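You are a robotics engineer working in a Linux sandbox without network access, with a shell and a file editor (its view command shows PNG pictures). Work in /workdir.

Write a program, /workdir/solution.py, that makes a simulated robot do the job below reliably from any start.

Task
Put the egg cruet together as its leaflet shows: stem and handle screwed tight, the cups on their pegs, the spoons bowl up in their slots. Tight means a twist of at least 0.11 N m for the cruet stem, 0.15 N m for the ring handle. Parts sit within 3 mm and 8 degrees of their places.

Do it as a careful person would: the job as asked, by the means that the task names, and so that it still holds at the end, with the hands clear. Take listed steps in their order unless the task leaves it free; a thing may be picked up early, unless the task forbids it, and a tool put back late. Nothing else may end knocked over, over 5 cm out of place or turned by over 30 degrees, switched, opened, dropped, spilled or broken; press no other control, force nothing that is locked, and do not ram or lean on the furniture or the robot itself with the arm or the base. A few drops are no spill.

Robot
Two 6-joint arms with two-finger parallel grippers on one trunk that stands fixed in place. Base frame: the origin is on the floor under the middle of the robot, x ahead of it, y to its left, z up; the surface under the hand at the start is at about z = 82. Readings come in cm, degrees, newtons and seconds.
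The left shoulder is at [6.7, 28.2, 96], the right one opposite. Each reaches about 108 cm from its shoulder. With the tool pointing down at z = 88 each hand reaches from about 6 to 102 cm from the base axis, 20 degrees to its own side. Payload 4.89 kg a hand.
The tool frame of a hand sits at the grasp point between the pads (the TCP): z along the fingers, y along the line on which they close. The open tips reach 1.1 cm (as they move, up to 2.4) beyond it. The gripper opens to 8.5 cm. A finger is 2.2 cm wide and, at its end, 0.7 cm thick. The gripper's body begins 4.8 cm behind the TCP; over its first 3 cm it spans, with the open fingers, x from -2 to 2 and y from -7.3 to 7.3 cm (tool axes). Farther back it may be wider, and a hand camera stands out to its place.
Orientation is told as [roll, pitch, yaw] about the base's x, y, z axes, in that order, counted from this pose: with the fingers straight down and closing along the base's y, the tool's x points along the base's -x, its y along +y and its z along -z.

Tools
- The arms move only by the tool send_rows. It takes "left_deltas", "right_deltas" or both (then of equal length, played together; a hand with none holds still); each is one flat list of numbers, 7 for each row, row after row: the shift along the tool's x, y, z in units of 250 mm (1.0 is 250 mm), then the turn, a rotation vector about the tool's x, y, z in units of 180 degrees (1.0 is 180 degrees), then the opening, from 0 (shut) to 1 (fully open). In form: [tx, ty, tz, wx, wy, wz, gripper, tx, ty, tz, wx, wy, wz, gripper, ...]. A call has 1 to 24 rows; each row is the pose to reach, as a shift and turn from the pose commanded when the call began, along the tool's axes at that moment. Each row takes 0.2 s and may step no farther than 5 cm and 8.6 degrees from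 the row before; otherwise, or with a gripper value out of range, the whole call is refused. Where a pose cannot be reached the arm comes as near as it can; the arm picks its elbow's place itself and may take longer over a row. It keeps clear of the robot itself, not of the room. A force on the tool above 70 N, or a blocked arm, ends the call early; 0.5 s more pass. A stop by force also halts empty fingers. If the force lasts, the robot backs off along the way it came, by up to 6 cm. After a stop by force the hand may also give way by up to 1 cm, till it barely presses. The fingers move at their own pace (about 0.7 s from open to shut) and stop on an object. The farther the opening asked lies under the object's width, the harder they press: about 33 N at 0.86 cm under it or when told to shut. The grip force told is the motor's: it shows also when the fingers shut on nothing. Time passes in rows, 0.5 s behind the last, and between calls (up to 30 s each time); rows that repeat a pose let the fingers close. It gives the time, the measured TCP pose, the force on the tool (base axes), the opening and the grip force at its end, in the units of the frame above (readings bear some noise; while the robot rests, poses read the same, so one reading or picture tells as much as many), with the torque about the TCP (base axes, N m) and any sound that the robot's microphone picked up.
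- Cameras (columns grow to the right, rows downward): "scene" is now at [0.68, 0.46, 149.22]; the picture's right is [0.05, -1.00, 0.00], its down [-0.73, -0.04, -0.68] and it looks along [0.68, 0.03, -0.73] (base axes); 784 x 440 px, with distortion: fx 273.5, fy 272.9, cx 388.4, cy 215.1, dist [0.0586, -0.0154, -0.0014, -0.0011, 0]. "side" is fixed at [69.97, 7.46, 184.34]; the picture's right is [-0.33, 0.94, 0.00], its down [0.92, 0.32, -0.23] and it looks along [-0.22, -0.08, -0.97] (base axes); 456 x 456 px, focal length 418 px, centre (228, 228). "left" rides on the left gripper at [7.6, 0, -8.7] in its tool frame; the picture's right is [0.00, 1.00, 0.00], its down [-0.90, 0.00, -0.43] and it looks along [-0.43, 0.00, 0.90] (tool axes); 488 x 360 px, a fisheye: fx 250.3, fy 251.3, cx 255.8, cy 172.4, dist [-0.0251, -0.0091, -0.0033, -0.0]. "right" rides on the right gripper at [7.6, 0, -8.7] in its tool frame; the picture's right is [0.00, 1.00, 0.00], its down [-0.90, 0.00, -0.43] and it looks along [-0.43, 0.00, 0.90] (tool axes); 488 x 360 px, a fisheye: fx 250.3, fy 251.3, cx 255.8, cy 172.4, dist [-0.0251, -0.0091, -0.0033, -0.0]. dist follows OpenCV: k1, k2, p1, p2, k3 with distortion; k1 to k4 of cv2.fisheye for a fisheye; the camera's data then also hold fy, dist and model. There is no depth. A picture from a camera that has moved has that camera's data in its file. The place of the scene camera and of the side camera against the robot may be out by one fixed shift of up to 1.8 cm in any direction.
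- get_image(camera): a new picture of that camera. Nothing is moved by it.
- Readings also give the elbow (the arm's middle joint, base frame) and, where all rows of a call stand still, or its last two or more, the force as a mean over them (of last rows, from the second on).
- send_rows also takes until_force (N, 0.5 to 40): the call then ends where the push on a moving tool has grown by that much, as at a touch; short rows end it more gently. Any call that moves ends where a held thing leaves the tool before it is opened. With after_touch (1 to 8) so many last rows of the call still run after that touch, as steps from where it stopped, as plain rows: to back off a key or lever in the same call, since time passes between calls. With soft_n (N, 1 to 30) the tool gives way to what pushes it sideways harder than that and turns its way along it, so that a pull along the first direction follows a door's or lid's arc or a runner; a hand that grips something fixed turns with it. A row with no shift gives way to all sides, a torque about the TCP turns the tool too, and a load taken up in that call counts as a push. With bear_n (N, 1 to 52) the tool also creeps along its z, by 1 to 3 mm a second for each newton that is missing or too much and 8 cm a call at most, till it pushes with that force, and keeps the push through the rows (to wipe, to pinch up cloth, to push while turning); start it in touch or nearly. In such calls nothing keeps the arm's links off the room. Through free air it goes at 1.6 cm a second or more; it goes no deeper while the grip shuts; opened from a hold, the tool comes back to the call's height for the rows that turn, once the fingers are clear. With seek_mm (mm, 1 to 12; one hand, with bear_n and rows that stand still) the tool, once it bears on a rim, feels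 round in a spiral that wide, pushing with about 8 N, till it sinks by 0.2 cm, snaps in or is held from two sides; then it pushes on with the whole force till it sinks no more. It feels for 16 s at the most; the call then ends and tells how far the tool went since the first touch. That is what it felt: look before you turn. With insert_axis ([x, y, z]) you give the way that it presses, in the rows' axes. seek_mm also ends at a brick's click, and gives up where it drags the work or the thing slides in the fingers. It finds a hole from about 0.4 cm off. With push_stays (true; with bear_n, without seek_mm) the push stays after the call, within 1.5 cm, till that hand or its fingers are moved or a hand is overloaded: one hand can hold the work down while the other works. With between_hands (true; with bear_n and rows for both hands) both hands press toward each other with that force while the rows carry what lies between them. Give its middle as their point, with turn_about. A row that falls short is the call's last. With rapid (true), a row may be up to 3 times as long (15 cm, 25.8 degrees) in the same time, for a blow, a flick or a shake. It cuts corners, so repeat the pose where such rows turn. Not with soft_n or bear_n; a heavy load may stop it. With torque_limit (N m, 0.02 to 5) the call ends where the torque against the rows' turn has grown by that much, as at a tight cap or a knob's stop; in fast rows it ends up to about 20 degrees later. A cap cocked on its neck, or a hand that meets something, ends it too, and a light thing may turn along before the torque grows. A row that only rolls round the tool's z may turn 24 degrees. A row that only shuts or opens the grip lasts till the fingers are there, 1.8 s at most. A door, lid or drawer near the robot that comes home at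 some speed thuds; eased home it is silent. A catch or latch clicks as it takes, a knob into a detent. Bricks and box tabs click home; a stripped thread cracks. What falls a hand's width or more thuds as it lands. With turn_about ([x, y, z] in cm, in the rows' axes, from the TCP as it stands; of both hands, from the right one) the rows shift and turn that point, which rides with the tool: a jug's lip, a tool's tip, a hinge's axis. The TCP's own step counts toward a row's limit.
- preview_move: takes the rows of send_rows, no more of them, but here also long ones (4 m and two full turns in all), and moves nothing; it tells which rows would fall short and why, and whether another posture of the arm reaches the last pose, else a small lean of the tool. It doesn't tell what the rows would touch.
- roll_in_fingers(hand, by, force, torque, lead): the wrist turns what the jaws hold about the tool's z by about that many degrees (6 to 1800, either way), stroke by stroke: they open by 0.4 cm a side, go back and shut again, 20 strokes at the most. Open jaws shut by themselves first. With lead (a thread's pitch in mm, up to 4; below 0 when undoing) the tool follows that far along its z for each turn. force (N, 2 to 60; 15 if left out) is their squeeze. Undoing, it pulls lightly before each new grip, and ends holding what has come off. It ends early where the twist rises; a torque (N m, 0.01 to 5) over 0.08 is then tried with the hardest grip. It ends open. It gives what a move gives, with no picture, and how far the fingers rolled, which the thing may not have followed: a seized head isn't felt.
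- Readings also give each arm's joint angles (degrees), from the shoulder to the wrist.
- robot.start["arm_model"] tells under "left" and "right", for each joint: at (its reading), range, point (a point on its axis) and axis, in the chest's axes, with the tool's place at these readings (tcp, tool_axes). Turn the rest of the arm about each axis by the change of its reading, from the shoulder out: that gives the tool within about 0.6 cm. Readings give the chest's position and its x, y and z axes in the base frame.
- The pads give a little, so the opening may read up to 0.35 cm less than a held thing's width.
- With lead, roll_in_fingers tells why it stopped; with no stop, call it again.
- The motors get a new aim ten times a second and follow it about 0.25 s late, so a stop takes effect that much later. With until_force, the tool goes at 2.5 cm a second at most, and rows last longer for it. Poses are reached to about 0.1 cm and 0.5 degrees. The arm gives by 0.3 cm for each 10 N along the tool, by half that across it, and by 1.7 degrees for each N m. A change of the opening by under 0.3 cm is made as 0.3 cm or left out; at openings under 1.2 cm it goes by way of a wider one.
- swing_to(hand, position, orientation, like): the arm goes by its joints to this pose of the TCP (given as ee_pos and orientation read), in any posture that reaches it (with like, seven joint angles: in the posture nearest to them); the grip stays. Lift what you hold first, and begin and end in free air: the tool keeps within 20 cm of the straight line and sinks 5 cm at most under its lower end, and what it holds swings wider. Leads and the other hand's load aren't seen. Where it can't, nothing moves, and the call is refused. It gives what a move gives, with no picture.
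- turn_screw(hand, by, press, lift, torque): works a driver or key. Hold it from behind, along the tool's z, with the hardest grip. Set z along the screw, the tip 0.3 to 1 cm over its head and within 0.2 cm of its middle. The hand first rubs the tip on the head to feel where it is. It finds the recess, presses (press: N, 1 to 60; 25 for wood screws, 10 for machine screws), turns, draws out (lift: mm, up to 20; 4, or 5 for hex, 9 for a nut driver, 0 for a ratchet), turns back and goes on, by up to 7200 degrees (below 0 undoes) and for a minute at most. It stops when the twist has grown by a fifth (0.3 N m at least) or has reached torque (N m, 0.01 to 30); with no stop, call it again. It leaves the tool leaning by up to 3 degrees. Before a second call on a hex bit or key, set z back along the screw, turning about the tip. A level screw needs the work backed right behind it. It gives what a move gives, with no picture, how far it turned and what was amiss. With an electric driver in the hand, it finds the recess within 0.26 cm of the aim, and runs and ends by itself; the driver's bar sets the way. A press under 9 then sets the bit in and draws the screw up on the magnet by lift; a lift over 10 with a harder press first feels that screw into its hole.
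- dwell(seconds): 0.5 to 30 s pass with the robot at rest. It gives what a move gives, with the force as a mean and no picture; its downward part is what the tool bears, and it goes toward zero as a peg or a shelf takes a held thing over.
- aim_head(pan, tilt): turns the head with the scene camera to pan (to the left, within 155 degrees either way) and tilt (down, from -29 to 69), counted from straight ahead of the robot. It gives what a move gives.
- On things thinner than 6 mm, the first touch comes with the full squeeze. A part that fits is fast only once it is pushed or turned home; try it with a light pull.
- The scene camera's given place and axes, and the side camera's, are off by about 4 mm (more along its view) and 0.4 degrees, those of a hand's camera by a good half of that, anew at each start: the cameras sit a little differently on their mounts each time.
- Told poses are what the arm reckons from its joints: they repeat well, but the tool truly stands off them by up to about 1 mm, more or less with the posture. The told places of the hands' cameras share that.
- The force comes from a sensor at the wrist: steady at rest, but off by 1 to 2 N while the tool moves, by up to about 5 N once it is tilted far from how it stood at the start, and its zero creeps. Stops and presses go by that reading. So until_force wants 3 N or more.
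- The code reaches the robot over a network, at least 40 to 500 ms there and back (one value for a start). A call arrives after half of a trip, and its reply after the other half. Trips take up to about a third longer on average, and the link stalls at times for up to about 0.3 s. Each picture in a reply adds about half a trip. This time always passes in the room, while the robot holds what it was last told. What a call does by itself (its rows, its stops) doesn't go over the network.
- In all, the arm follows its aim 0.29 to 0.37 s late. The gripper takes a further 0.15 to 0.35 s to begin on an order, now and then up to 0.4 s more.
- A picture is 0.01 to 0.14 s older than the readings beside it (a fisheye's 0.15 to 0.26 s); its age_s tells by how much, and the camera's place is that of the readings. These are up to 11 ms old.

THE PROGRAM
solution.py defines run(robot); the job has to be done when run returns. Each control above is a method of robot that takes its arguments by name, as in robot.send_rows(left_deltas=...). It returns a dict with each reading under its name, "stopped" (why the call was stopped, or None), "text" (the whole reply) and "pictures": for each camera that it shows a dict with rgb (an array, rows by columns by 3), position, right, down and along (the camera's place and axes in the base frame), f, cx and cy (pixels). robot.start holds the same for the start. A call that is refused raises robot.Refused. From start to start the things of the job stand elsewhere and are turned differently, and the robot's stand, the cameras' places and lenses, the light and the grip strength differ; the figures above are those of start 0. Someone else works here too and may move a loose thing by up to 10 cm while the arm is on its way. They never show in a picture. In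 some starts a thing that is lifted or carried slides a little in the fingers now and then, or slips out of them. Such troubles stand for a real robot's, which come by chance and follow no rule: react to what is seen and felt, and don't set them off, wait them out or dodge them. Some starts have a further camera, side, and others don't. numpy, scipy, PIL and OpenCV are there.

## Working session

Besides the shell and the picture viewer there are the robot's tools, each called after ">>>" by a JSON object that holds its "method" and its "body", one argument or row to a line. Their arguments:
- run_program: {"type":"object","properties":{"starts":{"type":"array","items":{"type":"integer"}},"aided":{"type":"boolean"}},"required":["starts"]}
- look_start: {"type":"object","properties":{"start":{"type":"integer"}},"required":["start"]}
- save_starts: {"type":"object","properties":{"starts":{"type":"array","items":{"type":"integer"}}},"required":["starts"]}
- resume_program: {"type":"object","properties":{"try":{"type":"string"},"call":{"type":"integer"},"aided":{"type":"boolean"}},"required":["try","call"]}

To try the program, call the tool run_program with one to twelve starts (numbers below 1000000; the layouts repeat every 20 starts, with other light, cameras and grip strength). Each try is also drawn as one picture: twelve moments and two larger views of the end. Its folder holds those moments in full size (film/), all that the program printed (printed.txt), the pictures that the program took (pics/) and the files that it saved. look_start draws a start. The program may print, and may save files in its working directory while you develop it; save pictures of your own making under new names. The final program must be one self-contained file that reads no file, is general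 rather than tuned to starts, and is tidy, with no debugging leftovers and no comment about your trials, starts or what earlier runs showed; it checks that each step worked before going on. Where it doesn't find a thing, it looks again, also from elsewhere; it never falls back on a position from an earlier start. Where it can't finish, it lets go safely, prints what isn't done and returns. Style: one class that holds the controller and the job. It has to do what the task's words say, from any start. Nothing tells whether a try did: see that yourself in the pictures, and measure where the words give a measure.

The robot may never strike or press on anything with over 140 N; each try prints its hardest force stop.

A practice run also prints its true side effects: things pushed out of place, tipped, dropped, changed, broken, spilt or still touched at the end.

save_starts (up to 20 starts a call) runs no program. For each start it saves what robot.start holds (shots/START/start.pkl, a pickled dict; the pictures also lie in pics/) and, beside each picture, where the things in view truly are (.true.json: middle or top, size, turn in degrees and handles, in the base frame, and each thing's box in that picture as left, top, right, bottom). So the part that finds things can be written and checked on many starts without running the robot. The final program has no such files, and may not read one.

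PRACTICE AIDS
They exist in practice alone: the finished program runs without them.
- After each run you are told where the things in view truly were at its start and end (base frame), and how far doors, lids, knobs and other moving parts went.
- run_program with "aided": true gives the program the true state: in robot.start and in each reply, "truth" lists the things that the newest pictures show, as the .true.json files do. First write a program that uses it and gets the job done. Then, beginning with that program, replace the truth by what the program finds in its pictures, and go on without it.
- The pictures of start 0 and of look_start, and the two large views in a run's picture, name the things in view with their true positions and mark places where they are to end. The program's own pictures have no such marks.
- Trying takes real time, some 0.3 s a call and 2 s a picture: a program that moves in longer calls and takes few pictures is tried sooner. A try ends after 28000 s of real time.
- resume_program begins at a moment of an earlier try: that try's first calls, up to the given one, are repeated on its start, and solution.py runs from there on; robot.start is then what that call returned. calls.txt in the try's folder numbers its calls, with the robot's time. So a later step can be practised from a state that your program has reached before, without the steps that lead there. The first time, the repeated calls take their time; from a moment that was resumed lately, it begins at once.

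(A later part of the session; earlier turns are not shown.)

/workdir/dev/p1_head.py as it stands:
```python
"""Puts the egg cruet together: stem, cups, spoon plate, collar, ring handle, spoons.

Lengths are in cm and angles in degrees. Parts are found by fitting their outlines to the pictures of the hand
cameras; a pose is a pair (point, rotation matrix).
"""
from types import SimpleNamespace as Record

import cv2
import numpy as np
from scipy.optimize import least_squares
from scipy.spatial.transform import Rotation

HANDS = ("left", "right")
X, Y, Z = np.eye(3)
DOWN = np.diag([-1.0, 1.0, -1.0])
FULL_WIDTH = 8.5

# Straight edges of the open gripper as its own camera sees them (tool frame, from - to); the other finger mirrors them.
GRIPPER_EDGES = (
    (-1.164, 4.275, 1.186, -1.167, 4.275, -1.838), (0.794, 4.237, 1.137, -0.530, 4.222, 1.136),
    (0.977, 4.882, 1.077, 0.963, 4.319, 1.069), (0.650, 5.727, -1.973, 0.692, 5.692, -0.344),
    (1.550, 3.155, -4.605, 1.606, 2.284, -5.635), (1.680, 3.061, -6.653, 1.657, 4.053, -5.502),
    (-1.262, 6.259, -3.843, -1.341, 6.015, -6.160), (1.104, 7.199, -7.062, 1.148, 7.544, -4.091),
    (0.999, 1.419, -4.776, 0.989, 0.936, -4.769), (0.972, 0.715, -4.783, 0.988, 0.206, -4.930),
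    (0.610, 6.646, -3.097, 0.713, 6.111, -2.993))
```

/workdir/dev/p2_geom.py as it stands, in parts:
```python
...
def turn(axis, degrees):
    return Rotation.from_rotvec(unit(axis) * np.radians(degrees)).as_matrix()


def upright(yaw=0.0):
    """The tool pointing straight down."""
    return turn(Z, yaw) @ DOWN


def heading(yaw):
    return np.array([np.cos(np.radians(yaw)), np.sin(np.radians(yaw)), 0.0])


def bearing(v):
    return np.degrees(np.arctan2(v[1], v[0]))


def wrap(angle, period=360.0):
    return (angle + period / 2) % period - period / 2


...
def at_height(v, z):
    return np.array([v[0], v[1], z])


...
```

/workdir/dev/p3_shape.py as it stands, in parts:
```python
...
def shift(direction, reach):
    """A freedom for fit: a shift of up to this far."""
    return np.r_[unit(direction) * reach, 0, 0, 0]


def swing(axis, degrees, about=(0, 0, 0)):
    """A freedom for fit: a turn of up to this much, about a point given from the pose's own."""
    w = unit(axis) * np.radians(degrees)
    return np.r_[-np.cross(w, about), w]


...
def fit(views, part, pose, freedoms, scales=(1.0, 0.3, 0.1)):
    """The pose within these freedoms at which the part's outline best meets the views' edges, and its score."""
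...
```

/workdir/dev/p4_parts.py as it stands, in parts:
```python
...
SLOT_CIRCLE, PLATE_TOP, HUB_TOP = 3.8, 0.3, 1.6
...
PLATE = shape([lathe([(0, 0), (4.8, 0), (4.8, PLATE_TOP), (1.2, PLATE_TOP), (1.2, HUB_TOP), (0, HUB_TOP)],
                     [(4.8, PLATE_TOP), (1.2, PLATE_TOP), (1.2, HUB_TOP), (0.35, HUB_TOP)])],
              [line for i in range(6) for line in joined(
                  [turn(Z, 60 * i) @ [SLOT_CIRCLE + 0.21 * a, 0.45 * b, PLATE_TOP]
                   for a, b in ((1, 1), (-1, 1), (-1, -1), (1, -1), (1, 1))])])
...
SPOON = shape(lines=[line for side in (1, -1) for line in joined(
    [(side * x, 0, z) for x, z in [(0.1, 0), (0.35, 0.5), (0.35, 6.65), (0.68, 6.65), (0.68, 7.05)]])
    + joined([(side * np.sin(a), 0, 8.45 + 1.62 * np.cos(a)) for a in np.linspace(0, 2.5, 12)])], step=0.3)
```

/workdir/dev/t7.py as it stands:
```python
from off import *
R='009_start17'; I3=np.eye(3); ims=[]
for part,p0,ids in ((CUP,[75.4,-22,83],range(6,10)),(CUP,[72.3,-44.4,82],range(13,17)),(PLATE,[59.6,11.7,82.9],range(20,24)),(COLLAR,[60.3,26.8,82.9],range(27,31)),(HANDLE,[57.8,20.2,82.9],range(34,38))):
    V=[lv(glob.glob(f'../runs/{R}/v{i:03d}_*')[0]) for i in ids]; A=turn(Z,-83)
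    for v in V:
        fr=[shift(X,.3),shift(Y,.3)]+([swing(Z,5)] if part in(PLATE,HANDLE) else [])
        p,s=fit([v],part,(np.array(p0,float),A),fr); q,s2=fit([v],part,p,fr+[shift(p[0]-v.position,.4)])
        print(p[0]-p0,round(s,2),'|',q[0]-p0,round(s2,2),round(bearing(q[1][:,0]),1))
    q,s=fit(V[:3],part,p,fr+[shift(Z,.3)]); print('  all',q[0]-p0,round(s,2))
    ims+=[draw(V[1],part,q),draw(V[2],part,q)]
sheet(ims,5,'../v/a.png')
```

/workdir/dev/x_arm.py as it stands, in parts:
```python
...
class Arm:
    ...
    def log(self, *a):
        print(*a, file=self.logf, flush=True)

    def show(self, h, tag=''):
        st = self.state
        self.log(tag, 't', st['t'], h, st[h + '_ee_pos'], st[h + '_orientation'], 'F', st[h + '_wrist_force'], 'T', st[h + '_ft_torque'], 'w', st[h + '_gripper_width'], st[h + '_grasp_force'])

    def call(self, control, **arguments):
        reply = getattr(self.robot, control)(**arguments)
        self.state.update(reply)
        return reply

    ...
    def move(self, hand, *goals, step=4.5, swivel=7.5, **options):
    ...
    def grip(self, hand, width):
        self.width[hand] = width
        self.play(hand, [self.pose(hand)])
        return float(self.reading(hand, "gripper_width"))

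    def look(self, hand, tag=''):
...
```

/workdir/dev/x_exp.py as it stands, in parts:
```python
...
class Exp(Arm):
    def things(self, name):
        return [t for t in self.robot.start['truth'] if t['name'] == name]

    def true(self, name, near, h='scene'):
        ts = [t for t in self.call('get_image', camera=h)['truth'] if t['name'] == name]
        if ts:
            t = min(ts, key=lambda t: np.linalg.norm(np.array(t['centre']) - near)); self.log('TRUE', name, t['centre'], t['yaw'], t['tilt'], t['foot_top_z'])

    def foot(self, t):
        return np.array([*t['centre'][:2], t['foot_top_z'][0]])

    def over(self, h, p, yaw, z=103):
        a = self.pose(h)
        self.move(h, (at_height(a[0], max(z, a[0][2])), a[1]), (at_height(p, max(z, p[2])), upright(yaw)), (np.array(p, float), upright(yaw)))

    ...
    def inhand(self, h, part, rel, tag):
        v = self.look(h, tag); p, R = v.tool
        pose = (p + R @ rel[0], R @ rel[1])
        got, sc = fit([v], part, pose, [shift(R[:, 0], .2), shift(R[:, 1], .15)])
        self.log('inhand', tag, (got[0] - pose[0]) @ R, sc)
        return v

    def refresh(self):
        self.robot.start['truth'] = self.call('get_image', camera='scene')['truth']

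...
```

View /workdir/v/a.png

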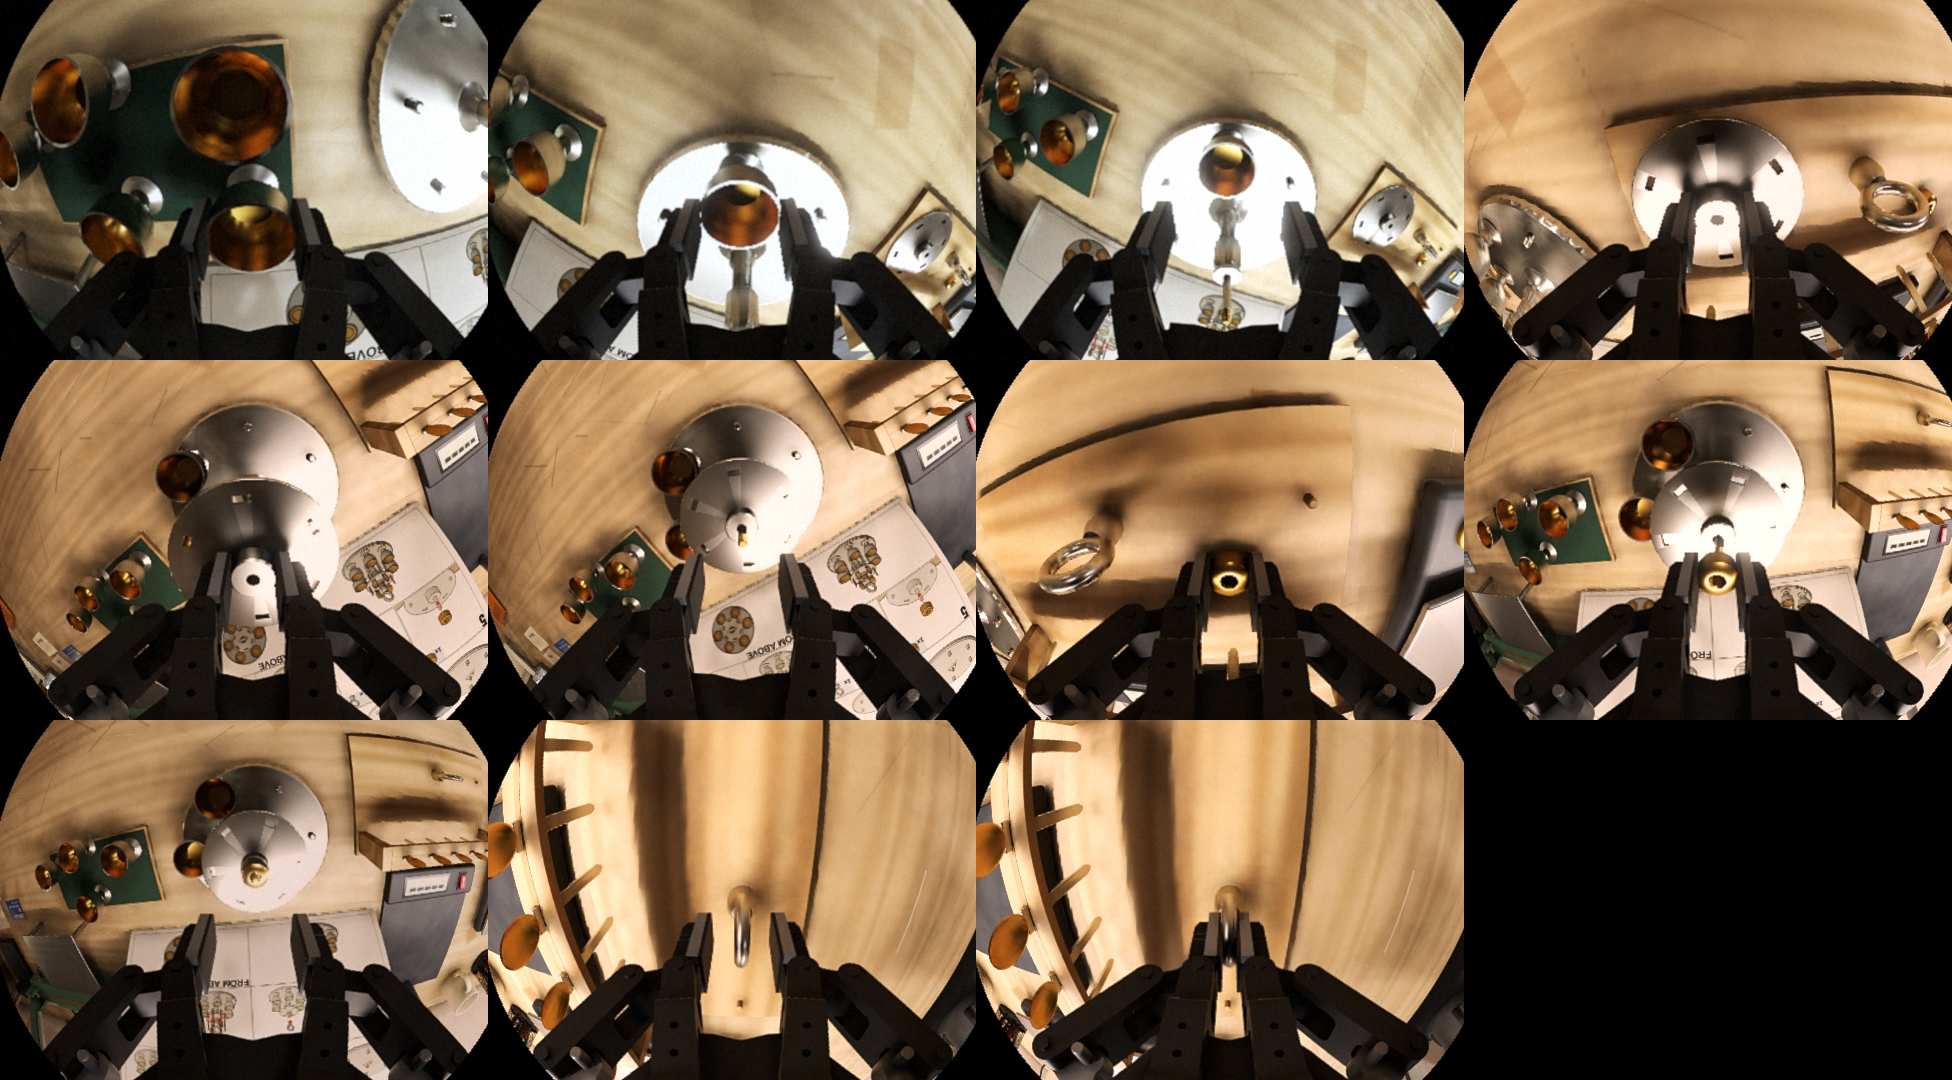

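```bash
cd /workdir/dev; sed -i 's/part in(PLATE,HANDLE)/part is PLATE or part is HANDLE/' t7.py; python3 t7.py
```

```text
[0.   0.08 0.  ] 0.76 | [-0.12  0.04  0.56] 0.85 -83.0
[-0.03 -0.08  0.  ] 1.02 | [-0.07 -0.06  0.09] 1.03 -83.0
[-0.08 -0.05  0.  ] 0.93 | [-0.09 -0.04  0.02] 0.93 -83.0
[-0.08  0.02  0.  ] 0.99 | [-0.04  0.01 -0.07] 1.0 -83.0
  all [-0.06 -0.04  0.01] 0.9
[0.05 0.03 0.  ] 0.88 | [-0.03  0.03  0.56] 1.0 -83.0
[ 0.   -0.03  0.  ] 0.86 | [-0.18 -0.03  0.38] 0.9 -83.0
[-0.07 -0.01  0.  ] 0.79 | [-0.22  0.01  0.18] 0.82 -83.0
[-0.12 -0.02  0.  ] 0.78 | [-0.12 -0.02  0.  ] 0.78 -83.0
  all [-0.07  0.    0.13] 0.82
[0.08 0.01 0.  ] 0.68 | [0.08 0.01 0.  ] 0.68 -87.7
[ 0.06 -0.    0.  ] 0.61 | [ 0.06 -0.    0.01] 0.61 -85.9
[0.11 0.02 0.  ] 0.64 | [ 0.15  0.02 -0.08] 0.66 -90.3
[ 0.02 -0.01  0.  ] 0.54 | [ 0.16  0.04 -0.15] 0.57 -87.8
  all [ 0.09  0.01 -0.02] 0.64
[ 0.14 -0.12  0.  ] 0.76 | [ 0.14 -0.12  0.03] 0.76 -83.0
[-0.05  0.01  0.  ] 0.84 | [-0.23  0.02  0.53] 0.88 -83.0
[ 0. -0.  0.] 0.77 | [-0.37 -0.02  0.47] 0.87 -83.0
[ 0.01 -0.02  0.  ] 0.8 | [-0.36 -0.03  0.47] 0.98 -83.0
  all [-0.06  0.    0.08] 0.71
[ 0.11 -0.02  0.  ] 0.59 | [ 0.11 -0.02  0.01] 0.58 -80.9
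[ 0.08 -0.13  0.  ] 0.74 | [ 0.06 -0.27  0.52] 0.76 -83.7
[ 0.02 -0.09  0.  ] 0.85 | [ 0.04 -0.24  0.35] 0.86 -79.3
[ 0.13 -0.09  0.  ] 0.77 | [ 0.13 -0.09 -0.  ] 0.77 -84.1
  all [ 0.1  -0.21  0.31] 0.67
```

View /workdir/v/a.png

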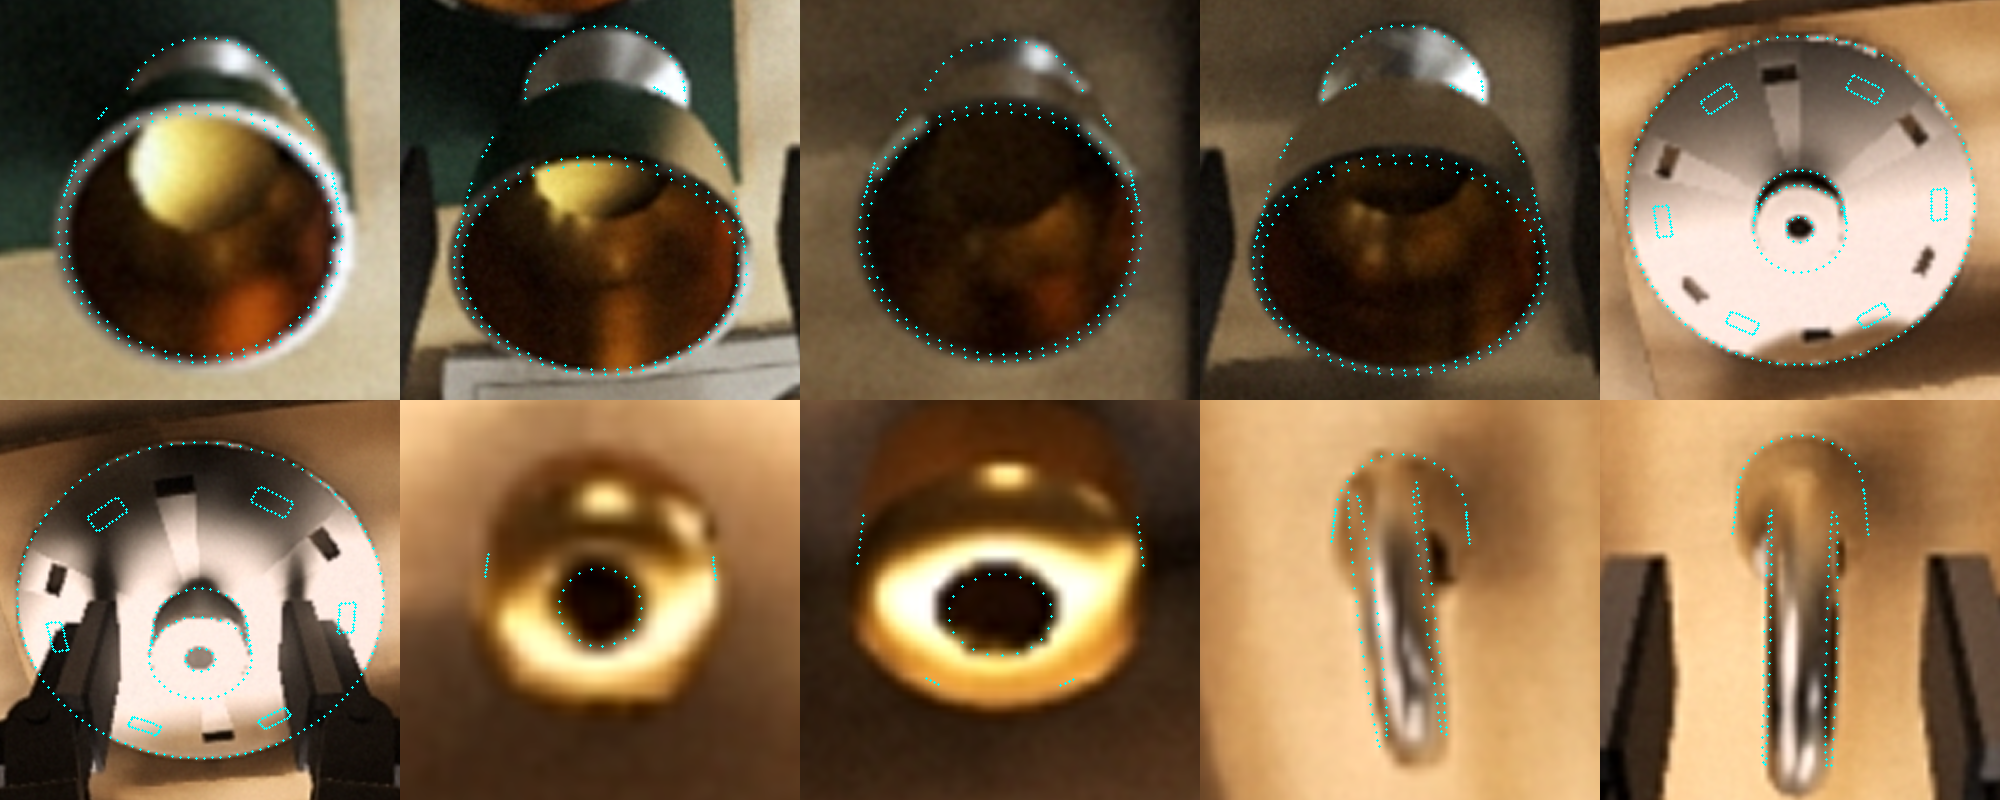

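```bash
cd /workdir/dev; cat > e7.py <<'E'
def run(robot):
    b = Exp(robot); c = np.array([68.97, -5.72, 83.31]); h = 'left'; b.width[h] = 0
    p, R = b.pose(h); b.move(h, (p + 3 * Z, R))
    rel = np.array([0.0, 0, 5.98]); R = upright(60)
    goal = at_height(c, 96.5) - R @ rel
    b.over(h, goal, 60, 106); b.move(h, (goal, R)); b.show(h, 'hover')
    b.move(h, (goal - 1.6 * Z, R), step=.3, until_force=5); b.show(h, 'touch'); b.true('ring handle', c + 15 * Z)
    def roll(deg, step, **kw):
        n = int(np.ceil(abs(deg) / step)); g = b.width[h] / 8.5
        o = b.call('send_rows', left_deltas=[v for i in range(1, n + 1) for v in (0, 0, 0, 0, 0, deg * i / n / 180, g)], **kw)
        b.show(h, 'roll %s' % str(o['stopped'])[:60]); return o['stopped']
    for i in range(9):
        if roll(180, 15, bear_n=4, torque_limit=0.06): break
        b.true('ring handle', c + 15 * Z)
        b.grip(h, 5.0); roll(-180, 23); b.grip(h, 0)
    b.true('ring handle', c + 15 * Z); b.true('slotted spoon plate', c)
    roll(20, 1.0, torque_limit=0.2); b.true('ring handle', c + 15 * Z); b.true('slotted spoon plate', c); b.true('cruet stem', c)
    b.grip(h, 8.5); p, R = b.pose(h); b.move(h, (p + 6 * Z, R)); b.over(h, at_height(c, 106) + [-10, 20, 0], 0, 106); b.look(h); b.refresh()
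    V = []
    for yaw in (-60, 0, 60):
        b.over(h, at_height(c, 104), yaw); V.append(b.look(h, 'top'))
    plate, sc = max((fit(V, PLATE, (at_height(c, 92.0), turn(Z, a)), [swing(Z, 5), shift(X, .2), shift(Y, .2), shift(Z, .2)]) for a in range(0, 60, 8)), key=lambda r: r[1])
    b.log('plate', plate[0], bearing(plate[1][:, 0]), sc); az = bearing(plate[1][:, 0])
    for k, t in enumerate(sorted(b.things('egg spoon'), key=lambda t: t['centre'][1])[:3]):
        pose = (b.foot(t), turn(Z, t['yaw'])); yaw = t['yaw'] + 90; V = []
        for back in (-4, 0):
            b.over(h, at_height(pose[0], 98) + back * heading(yaw), yaw, 104 if back else 98); V.append(b.look(h, 'spoon'))
        pose, sc = fit(V, SPOON, pose, [shift(X, .3), shift(Y, .3), shift(Z, .2), swing(heading(yaw + 90), 2, 8 * Z)]); b.log('spoon', t['centre'], pose[0], pose[1][:, 2], sc)
        b.grip(h, 2.8); tcp = pose[0] + pose[1][:, 2] * 8.45 + 1.3 * Z + 0.3 * heading(yaw + 180)
        b.move(h, (tcp, upright(yaw))); b.look(h, 'spoon_at'); b.grip(h, 0); b.show(h, 'shut'); b.look(h, 'spoon_shut')
        p, R = b.pose(h); rel = ((pose[0] - p) @ R, R.T @ pose[1]); b.log(rel[0])
        b.move(h, (p + 8 * Z, R), step=2); b.show(h, 'up'); b.inhand(h, SPOON, rel, 'spoon_up'); b.true('egg spoon', p)
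        a = az + 120 + 60 * k; R = upright(wrap(a + 180)); seat = plate[0] + SLOT_CIRCLE * heading(a)
        goal = seat + 0.8 * Z - R @ rel[0]; b.over(h, goal, wrap(a + 180), 106); b.move(h, (goal, R)); b.show(h, 'hover'); b.inhand(h, SPOON, rel, 'spoon_hover')
        b.move(h, (goal - 7.6 * Z, R), step=.4, until_force=4); b.show(h, 'touch'); b.log('left over', b.pose(h)[0] - goal + 7.15 * Z); b.look(h, 'spoon_touch')
        b.grip(h, 2.8); p, R = b.pose(h); b.move(h, (at_height(p, 104), R)); b.look(h, 'spoon_done'); b.true('egg spoon', seat); b.log('seat', seat, a)
E
./mk.sh p1_head.py p2_geom.py p3_shape.py p4_parts.py x_arm.py x_exp.py e7.py
```

```text
(no output)
```

>>> {"method": "resume_program", "body": {
  "try": "009_start17",
  "call": 132,
  "aided": true
}}

```text
start 17: the program ran to its end; ended at 330 s after 96 calls; force stops 0; side effects: none; picture: runs/010_start17/film.png
truly, at the start (base frame, cm): plated egg cup middle [75.4, -22.0, 85.6], turned -84.0 degrees; plated egg cup middle [76.2, -29.6, 85.6], turned -84.0 degrees; plated egg cup middle [72.3, -44.4, 84.6], turned -104.0 degrees; plated egg cup middle [69.4, -22.7, 85.6], turned -84.0 degrees; plated egg cup middle [68.4, -30.6, 85.6], turned -167.0 degrees; plated egg cup middle [71.0, -37.8, 85.6], turned -84.0 degrees; slotted spoon plate middle [59.6, 11.7, 83.7], turned -83.0 degrees; gilt collar middle [60.3, 26.8, 83.6], turned -61.0 degrees; egg spoon middle [66.0, 30.9, 88.6], turned -83.0 degrees; egg spoon middle [66.6, 26.9, 88.6], turned -83.0 degrees; egg spoon middle [67.1, 22.9, 88.6], turned -83.0 degrees; egg spoon middle [67.6, 19.0, 88.6], turned -83.0 degrees; egg spoon middle [68.1, 15.0, 88.6], turned -83.0 degrees; egg spoon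 middle [68.6, 11.0, 88.6], turned -83.0 degrees; cruet stem middle [56.5, 30.6, 88.6], turned -83.0 degrees; ring handle middle [57.8, 20.2, 85.8], turned -83.0 degrees
truly, at the end (base frame, cm): plated egg cup middle [63.3, -9.6, 86.0], turned -46.0 degrees; plated egg cup middle [76.2, -29.6, 85.6], turned -84.0 degrees; plated egg cup middle [69.6, -12.4, 86.0], turned -12.0 degrees; plated egg cup middle [69.4, -22.7, 85.6], turned -84.0 degrees; plated egg cup middle [68.4, -30.6, 85.6], turned -167.0 degrees; plated egg cup middle [71.0, -37.8, 85.6], turned -84.0 degrees; slotted spoon plate middle [59.7, 11.6, 83.7], turned -79.0 degrees; gilt collar middle [60.3, 26.8, 83.6], turned -61.0 degrees; egg spoon middle [66.0, 30.9, 88.6], turned -83.0 degrees; egg spoon middle [66.6, 26.9, 88.6], turned -83.0 degrees; egg spoon middle [67.1, 22.9, 88.6], turned -83.0 degrees; egg spoon middle [72.4, -9.7, 84.1], turned -5.0 degrees; egg spoon middle [64.1, -4.2, 84.1], turned -65.0 degrees; egg spoon middle [68.4, 0.0, 84.1], turned -126.0 degrees; cruet stem middle [68.9, -5.6, 90.4], turned -78.0 degrees; ring handle middle [57.8, 20.2, 85.8], turned -83.0 degrees
```

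```bash
cd /workdir/runs/010_start17; cat log.txt | cut -c1-200; cat printed.txt | tail -5
```

```text
hover t 227.4 left [69.06, -5.69, 102.47] [-0.2, 0.1, 60.2] F [0.1, -0.5, 0.5] T [0.06, 0.02, 0.0] w 0.0 20.5
touch t 229.2 left [68.93, -5.71, 100.9] [0.1, -0.3, 59.7] F [-0.3, -0.3, 0.4] T [0.03, -0.06, 0.01] w 0.0 19.9
TRUE ring handle [57.8, 20.2, 85.8] -83.0 0 [82.9, 88.7]
roll None t 233.2 left [68.9, -5.7, 98.6] [0.0, 0.0, -120.1] F [-0.2, -0.8, 0.4] T [0.11, -0.04, 0.03] w 0.0 20.1
TRUE ring handle [57.8, 20.2, 85.8] -83.0 0 [82.9, 88.7]
roll None t 237.0 left [68.84, -5.71, 98.53] [0.2, 0.0, 60.1] F [0.1, -1.1, -0.1] T [0.15, 0.0, 0.04] w 5.04 0.1
roll None t 242.1 left [68.9, -5.66, 98.43] [0.0, 0.2, -120.7] F [-0.4, -1.0, 2.9] T [0.11, -0.06, 0.01] w 0.0 15.3
TRUE ring handle [57.8, 20.2, 85.8] -83.0 0 [82.9, 88.7]
roll None t 246.2 left [68.87, -5.69, 98.29] [0.1, -0.3, 60.0] F [-0.2, -1.0, 0.0] T [0.14, -0.04, 0.0] w 4.95 0.1
roll stopped in row 3 (left hand): the held thing left the tool;  t 248.9 left [68.88, -5.7, 98.43] [0.1, -0.2, 44.8] F [-0.6, -0.9, 0.5] T [0.16, -0.05, -0.03] w 0.0 17.3
TRUE ring handle [57.8, 20.2, 85.8] -83.0 0 [82.9, 88.7]
TRUE slotted spoon plate [59.7, 11.6, 83.7] -79.0 0 [82.9, 84.5]
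roll None t 253.7 left [68.87, -5.72, 98.46] [0.0, -0.3, 24.9] F [-0.2, -1.1, -0.2] T [0.18, -0.03, -0.01] w 0.0 17.9
TRUE ring handle [57.8, 20.2, 85.8] -83.0 0 [82.9, 88.7]
TRUE slotted spoon plate [59.7, 11.6, 83.7] -79.0 0 [82.9, 84.5]
TRUE cruet stem [68.9, -5.6, 90.4] -78.0 0 [84.6, 96.1]
mount left 0.9588235294117647 [ 7.48  0.09 -8.78]
plate [68.95 -5.66 92.24] 25.972137151763064 0.164562474096462
spoon [68.6, 11.0, 88.6] [68.59 11.09 83.43] [-0.01 -0.    1.  ] 0.8750380952472072
shut t 277.0 left [68.17, 11.01, 93.22] [-0.1, 0.0, 6.8] F [-0.7, -0.9, 1.2] T [0.17, -0.07, 0.0] w 1.96 25.0
[-0.42  0.05  9.79]
up t 278.6 left [68.14, 11.04, 101.22] [-0.2, 0.0, 6.8] F [-0.1, -0.7, -0.6] T [0.09, -0.03, 0.0] w 1.96 24.9
inhand spoon_up [-0.07 -0.04 -0.  ] 1.4013301861167646
TRUE egg spoon [68.6, 11.0, 96.6] -83.0 0 [91.6, 101.7]
hover t 282.2 left [65.45, -3.33, 102.87] [0.0, 0.0, -33.7] F [-0.3, -1.3, 0.0] T [0.19, -0.06, 0.03] w 1.96 24.7
inhand spoon_hover [-0.09 -0.05  0.  ] 0.8529613117999971
touch t 287.0 left [65.42, -3.36, 95.22] [0.0, 0.1, -34.2] F [0.0, -0.8, 0.0] T [0.11, 0.0, 0.01] w 1.96 25.0
left over [-0.   -0.02 -0.46]
TRUE egg spoon [68.4, 0.0, 84.1] -126.0 85 [82.7, 85.5]
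seat [65.8  -3.53 92.24] 145.97213715176306
spoon [68.1, 15.0, 88.6] [68.05 15.03 83.4 ] [-0.01 -0.    1.  ] 0.7839491633709944
shut t 297.1 left [67.7, 15.03, 93.15] [-0.1, 0.0, 7.4] F [0.2, -0.9, 0.5] T [0.14, 0.0, 0.01] w 1.96 25.0
[-0.35 -0.02  9.75]
up t 298.6 left [67.73, 14.92, 101.14] [-0.1, 0.1, 7.4] F [0.0, -1.1, -0.7] T [0.19, -0.02, -0.01] w 1.96 24.8
inhand spoon_up [-0.07  0.03 -0.  ] 0.8873500059910133
TRUE egg spoon [68.1, 14.9, 96.7] -83.0 0 [91.6, 101.7]
hover t 302.3 left [65.24, -7.44, 102.78] [0.4, 0.1, 25.9] F [0.0, -0.6, -0.2] T [0.09, -0.02, 0.02] w 1.96 24.6
inhand spoon_hover [-0.06  0.02  0.  ] 0.7033442555459576
touch t 306.9 left [65.18, -7.47, 95.19] [-0.1, 0.0, 25.9] F [0.0, -0.6, 0.2] T [0.08, -0.02, 0.01] w 1.96 24.7
left over [-0.03 -0.02 -0.45]
TRUE egg spoon [64.1, -4.2, 84.1] -65.0 85 [82.7, 85.5]
seat [65.54 -7.32 92.24] 205.97213715176306
spoon [67.6, 19.0, 88.6] [67.51 18.99 83.42] [-0. -0.  1.] 0.7727282065317551
shut t 316.6 left [67.18, 18.94, 93.16] [-0.1, 0.0, 6.8] F [-0.2, -1.1, 0.6] T [0.15, -0.04, 0.0] w 1.96 24.5
[-0.33  0.03  9.74]
up t 318.4 left [67.16, 18.94, 101.13] [-0.1, 0.0, 6.8] F [-0.1, -0.4, -0.3] T [0.07, -0.03, -0.01] w 1.96 24.8
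inhand spoon_up [-0.06 -0.02  0.  ] 0.8014926397902149
TRUE egg spoon [67.5, 19.0, 96.6] -83.0 0 [91.6, 101.7]
hover t 322.9 left [68.69, -9.82, 102.8] [0.0, -0.1, 86.0] F [-0.6, -0.9, 0.0] T [0.13, -0.12, 0.0] w 1.96 25.0
inhand spoon_hover [ 0.01  0.17 -0.  ] 0.4356308816422209
touch t 327.7 left [68.69, -9.79, 95.15] [0.0, -0.1, 86.0] F [-0.1, -0.8, 0.0] T [0.11, 0.01, 0.01] w 1.96 24.8
left over [ 0.   -0.01 -0.48]
TRUE egg spoon [72.4, -9.7, 84.1] -5.0 85 [82.7, 85.5]
seat [68.68 -9.45 92.24] 265.97213715176304
```

```bash
cd /workdir/dev; tail -2 ../runs/009_start17/calls.txt
```

```text
164 255.6 s send_rows
165 255.7 s get_image
```

>>> {"method": "resume_program", "body": {
  "try": "009_start17",
  "call": 165,
  "aided": true
}}

```text
start 17: the program ran to its end; ended at 365 s after 96 calls; force stops 0; side effects: none; picture: runs/011_start17/film.png
truly, at the start (base frame, cm): plated egg cup middle [75.4, -22.0, 85.6], turned -84.0 degrees; plated egg cup middle [76.2, -29.6, 85.6], turned -84.0 degrees; plated egg cup middle [72.3, -44.4, 84.6], turned -104.0 degrees; plated egg cup middle [69.4, -22.7, 85.6], turned -84.0 degrees; plated egg cup middle [68.4, -30.6, 85.6], turned -167.0 degrees; plated egg cup middle [71.0, -37.8, 85.6], turned -84.0 degrees; slotted spoon plate middle [59.6, 11.7, 83.7], turned -83.0 degrees; gilt collar middle [60.3, 26.8, 83.6], turned -61.0 degrees; egg spoon middle [66.0, 30.9, 88.6], turned -83.0 degrees; egg spoon middle [66.6, 26.9, 88.6], turned -83.0 degrees; egg spoon middle [67.1, 22.9, 88.6], turned -83.0 degrees; egg spoon middle [67.6, 19.0, 88.6], turned -83.0 degrees; egg spoon middle [68.1, 15.0, 88.6], turned -83.0 degrees; egg spoon middle [68.6, 11.0, 88.6], turned -83.0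 degrees; cruet stem middle [56.5, 30.6, 88.6], turned -83.0 degrees; ring handle middle [57.8, 20.2, 85.8], turned -83.0 degrees
truly, at the end (base frame, cm): plated egg cup middle [63.3, -9.6, 86.0], turned -46.0 degrees; plated egg cup middle [76.2, -29.6, 85.6], turned -84.0 degrees; plated egg cup middle [69.6, -12.4, 86.0], turned -13.0 degrees; plated egg cup middle [69.4, -22.7, 85.6], turned -84.0 degrees; plated egg cup middle [68.4, -30.6, 85.6], turned -167.0 degrees; plated egg cup middle [71.0, -37.8, 85.6], turned -84.0 degrees; slotted spoon plate middle [59.7, 11.6, 83.7], turned -79.0 degrees; gilt collar middle [60.3, 26.8, 83.6], turned -61.0 degrees; egg spoon middle [66.0, 30.9, 88.6], turned -83.0 degrees; egg spoon middle [66.6, 26.9, 88.6], turned -83.0 degrees; egg spoon middle [67.1, 22.9, 88.6], turned -83.0 degrees; egg spoon middle [68.9, -7.5, 84.1], turned -18.0 degrees; egg spoon middle [55.6, 5.1, 82.2], turned 59.0 degrees; egg spoon middle [70.6, 6.2, 82.2], turned -83.0 degrees; cruet stem middle [68.9, -5.6, 90.4], turned -78.0 degrees; ring handle middle [57.8, 20.2, 85.8], turned -83.0 degrees
```

```bash
cd /workdir/runs/011_start17; cat log.txt | cut -c1-200; cat printed.txt | tail -5
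```

```text
hover t 261.8 left [69.06, -5.65, 102.42] [0.2, 0.0, 60.0] F [-0.3, -1.0, 0.3] T [0.15, -0.06, 0.02] w 0.0 20.5
touch t 263.6 left [68.95, -5.79, 100.89] [-0.2, -0.2, 60.0] F [0.0, -0.9, 0.5] T [0.13, -0.02, 0.02] w 0.0 19.9
TRUE ring handle [57.8, 20.2, 85.8] -83.0 0 [82.9, 88.7]
roll None t 266.8 left [68.97, -5.81, 99.04] [0.3, -0.2, -120.0] F [0.3, -0.7, 0.2] T [0.11, 0.01, 0.01] w 0.0 20.1
TRUE ring handle [57.8, 20.2, 85.8] -83.0 0 [82.9, 88.7]
roll None t 270.8 left [68.96, -5.82, 99.07] [-0.5, 0.0, 60.2] F [0.1, -0.7, -0.2] T [0.15, -0.01, 0.03] w 4.99 0.1
roll None t 275.6 left [68.9, -5.82, 98.42] [0.4, -0.2, -120.0] F [-2.6, -1.8, 4.8] T [0.09, -0.03, 0.01] w 0.0 14.9
TRUE ring handle [57.8, 20.2, 85.8] -83.0 0 [82.9, 88.7]
roll None t 280.2 left [68.94, -5.83, 98.17] [-0.5, 0.0, 60.2] F [0.1, -1.0, 0.1] T [0.16, -0.01, 0.01] w 4.99 0.0
roll stopped in row 3 (left hand): the held thing left the tool;  t 282.9 left [69.01, -5.84, 98.45] [-0.2, -0.4, 44.5] F [-0.2, -1.0, 0.6] T [0.16, -0.05, 0.03] w 0.0 19.6
TRUE ring handle [57.8, 20.2, 85.8] -83.0 0 [82.9, 88.7]
TRUE slotted spoon plate [59.7, 11.6, 83.7] -79.0 0 [82.9, 84.5]
roll None t 287.8 left [68.98, -5.85, 98.46] [-0.3, -0.4, 25.1] F [-0.1, -1.0, 0.2] T [0.14, -0.01, 0.01] w 0.0 20.1
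TRUE ring handle [57.8, 20.2, 85.8] -83.0 0 [82.9, 88.7]
TRUE slotted spoon plate [59.7, 11.6, 83.7] -79.0 0 [82.9, 84.5]
TRUE cruet stem [68.9, -5.6, 90.4] -78.0 0 [84.6, 96.1]
mount left 0.9411764705882353 [ 7.49  0.09 -8.79]
plate [68.99 -5.82 91.9 ] -1.0181417348136519 0.1603793530969032
spoon [68.6, 11.0, 88.6] [68.54 11.07 83.42] [-0.01 -0.    1.  ] 0.8887203884058673
shut t 310.6 left [68.1, 11.01, 93.2] [0.0, 0.0, 6.7] F [-0.6, -0.7, 0.3] T [0.14, -0.11, 0.01] w 1.96 24.9
[-0.45  0.    9.78]
up t 312.2 left [68.13, 11.02, 101.23] [0.0, 0.0, 6.7] F [0.1, -1.1, -0.2] T [0.17, 0.02, 0.0] w 1.96 24.8
inhand spoon_up [-0.09 -0.    0.  ] 1.383527311766601
TRUE egg spoon [68.6, 11.0, 96.6] -83.0 0 [91.6, 101.7]
hover t 316.6 left [66.93, -2.13, 102.47] [0.1, 0.0, -61.0] F [0.1, -0.9, 0.1] T [0.15, -0.02, 0.01] w 1.96 24.8
inhand spoon_hover [-0.09  0.    0.  ] 0.6736699275536608
touch t 321.4 left [66.99, -2.13, 94.82] [0.1, 0.0, -60.9] F [0.0, -0.9, 0.0] T [0.14, 0.0, 0.02] w 1.96 25.3
left over [ 0.06 -0.02 -0.51]
TRUE egg spoon [70.6, 6.2, 82.2] -83.0 89 [81.9, 82.4]
seat [67.15 -2.5  91.9 ] 118.98185826518635
spoon [68.1, 15.0, 88.6] [68.06 15.04 83.4 ] [-0.01 -0.    1.  ] 0.7712288059407161
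shut t 332.2 left [67.56, 14.99, 93.09] [0.0, 0.1, 7.0] F [-0.2, -0.9, 0.4] T [0.16, -0.01, 0.02] w 1.96 24.9
[-0.52 -0.01  9.69]
up t 333.8 left [67.6, 14.94, 101.16] [0.0, 0.1, 7.0] F [0.1, -1.1, -0.4] T [0.17, 0.01, 0.0] w 1.96 25.1
inhand spoon_up [-0.07 -0.   -0.  ] 0.7674257401331412
TRUE egg spoon [68.1, 14.9, 96.7] -83.0 0 [91.6, 101.8]
hover t 337.1 left [64.73, -5.71, 102.41] [0.2, 0.2, -1.2] F [-0.2, -1.3, 0.0] T [0.18, -0.06, 0.01] w 1.96 25.1
inhand spoon_hover [-0.08 -0.02  0.  ] 0.8497839298656765
touch t 341.9 left [64.7, -5.77, 94.75] [-0.3, -0.2, -0.7] F [0.2, -1.4, 0.2] T [0.21, 0.02, 0.0] w 1.96 24.8
left over [ 0.03 -0.03 -0.49]
TRUE egg spoon [70.6, 6.2, 82.2] -83.0 89 [81.9, 82.4]
seat [65.19 -5.75 91.9 ] 178.98185826518636
spoon [67.6, 19.0, 88.6] [67.52 18.96 83.48] [-0.01 -0.    1.  ] 0.75652868173721
shut t 351.9 left [67.08, 18.96, 93.23] [0.1, 0.0, 6.9] F [-0.3, -0.9, 0.2] T [0.15, -0.05, 0.02] w 1.96 25.3
[-0.44 -0.07  9.75]
up t 353.5 left [67.08, 18.98, 101.21] [0.1, 0.0, 7.0] F [0.1, -1.2, -0.3] T [0.18, 0.01, 0.0] w 1.96 25.2
inhand spoon_up [-0.03  0.03 -0.  ] 0.8227072092536264
TRUE egg spoon [67.6, 19.0, 96.6] -83.0 0 [91.6, 101.7]
hover t 357.4 left [66.73, -9.44, 102.53] [0.1, 0.0, 59.0] F [-0.1, -0.6, -0.6] T [0.11, -0.02, 0.0] w 1.96 24.9
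inhand spoon_hover [-0.03  0.05 -0.  ] 0.8382637065446201
touch t 362.1 left [66.76, -9.44, 94.81] [-0.3, 0.2, 59.0] F [0.0, -0.9, 0.0] T [0.13, -0.02, 0.03] w 1.96 24.1
left over [ 0.02 -0.02 -0.49]
TRUE egg spoon [68.9, -7.5, 84.1] -18.0 85 [82.7, 85.5]
seat [67.03 -9.08 91.9 ] 238.98185826518636
```

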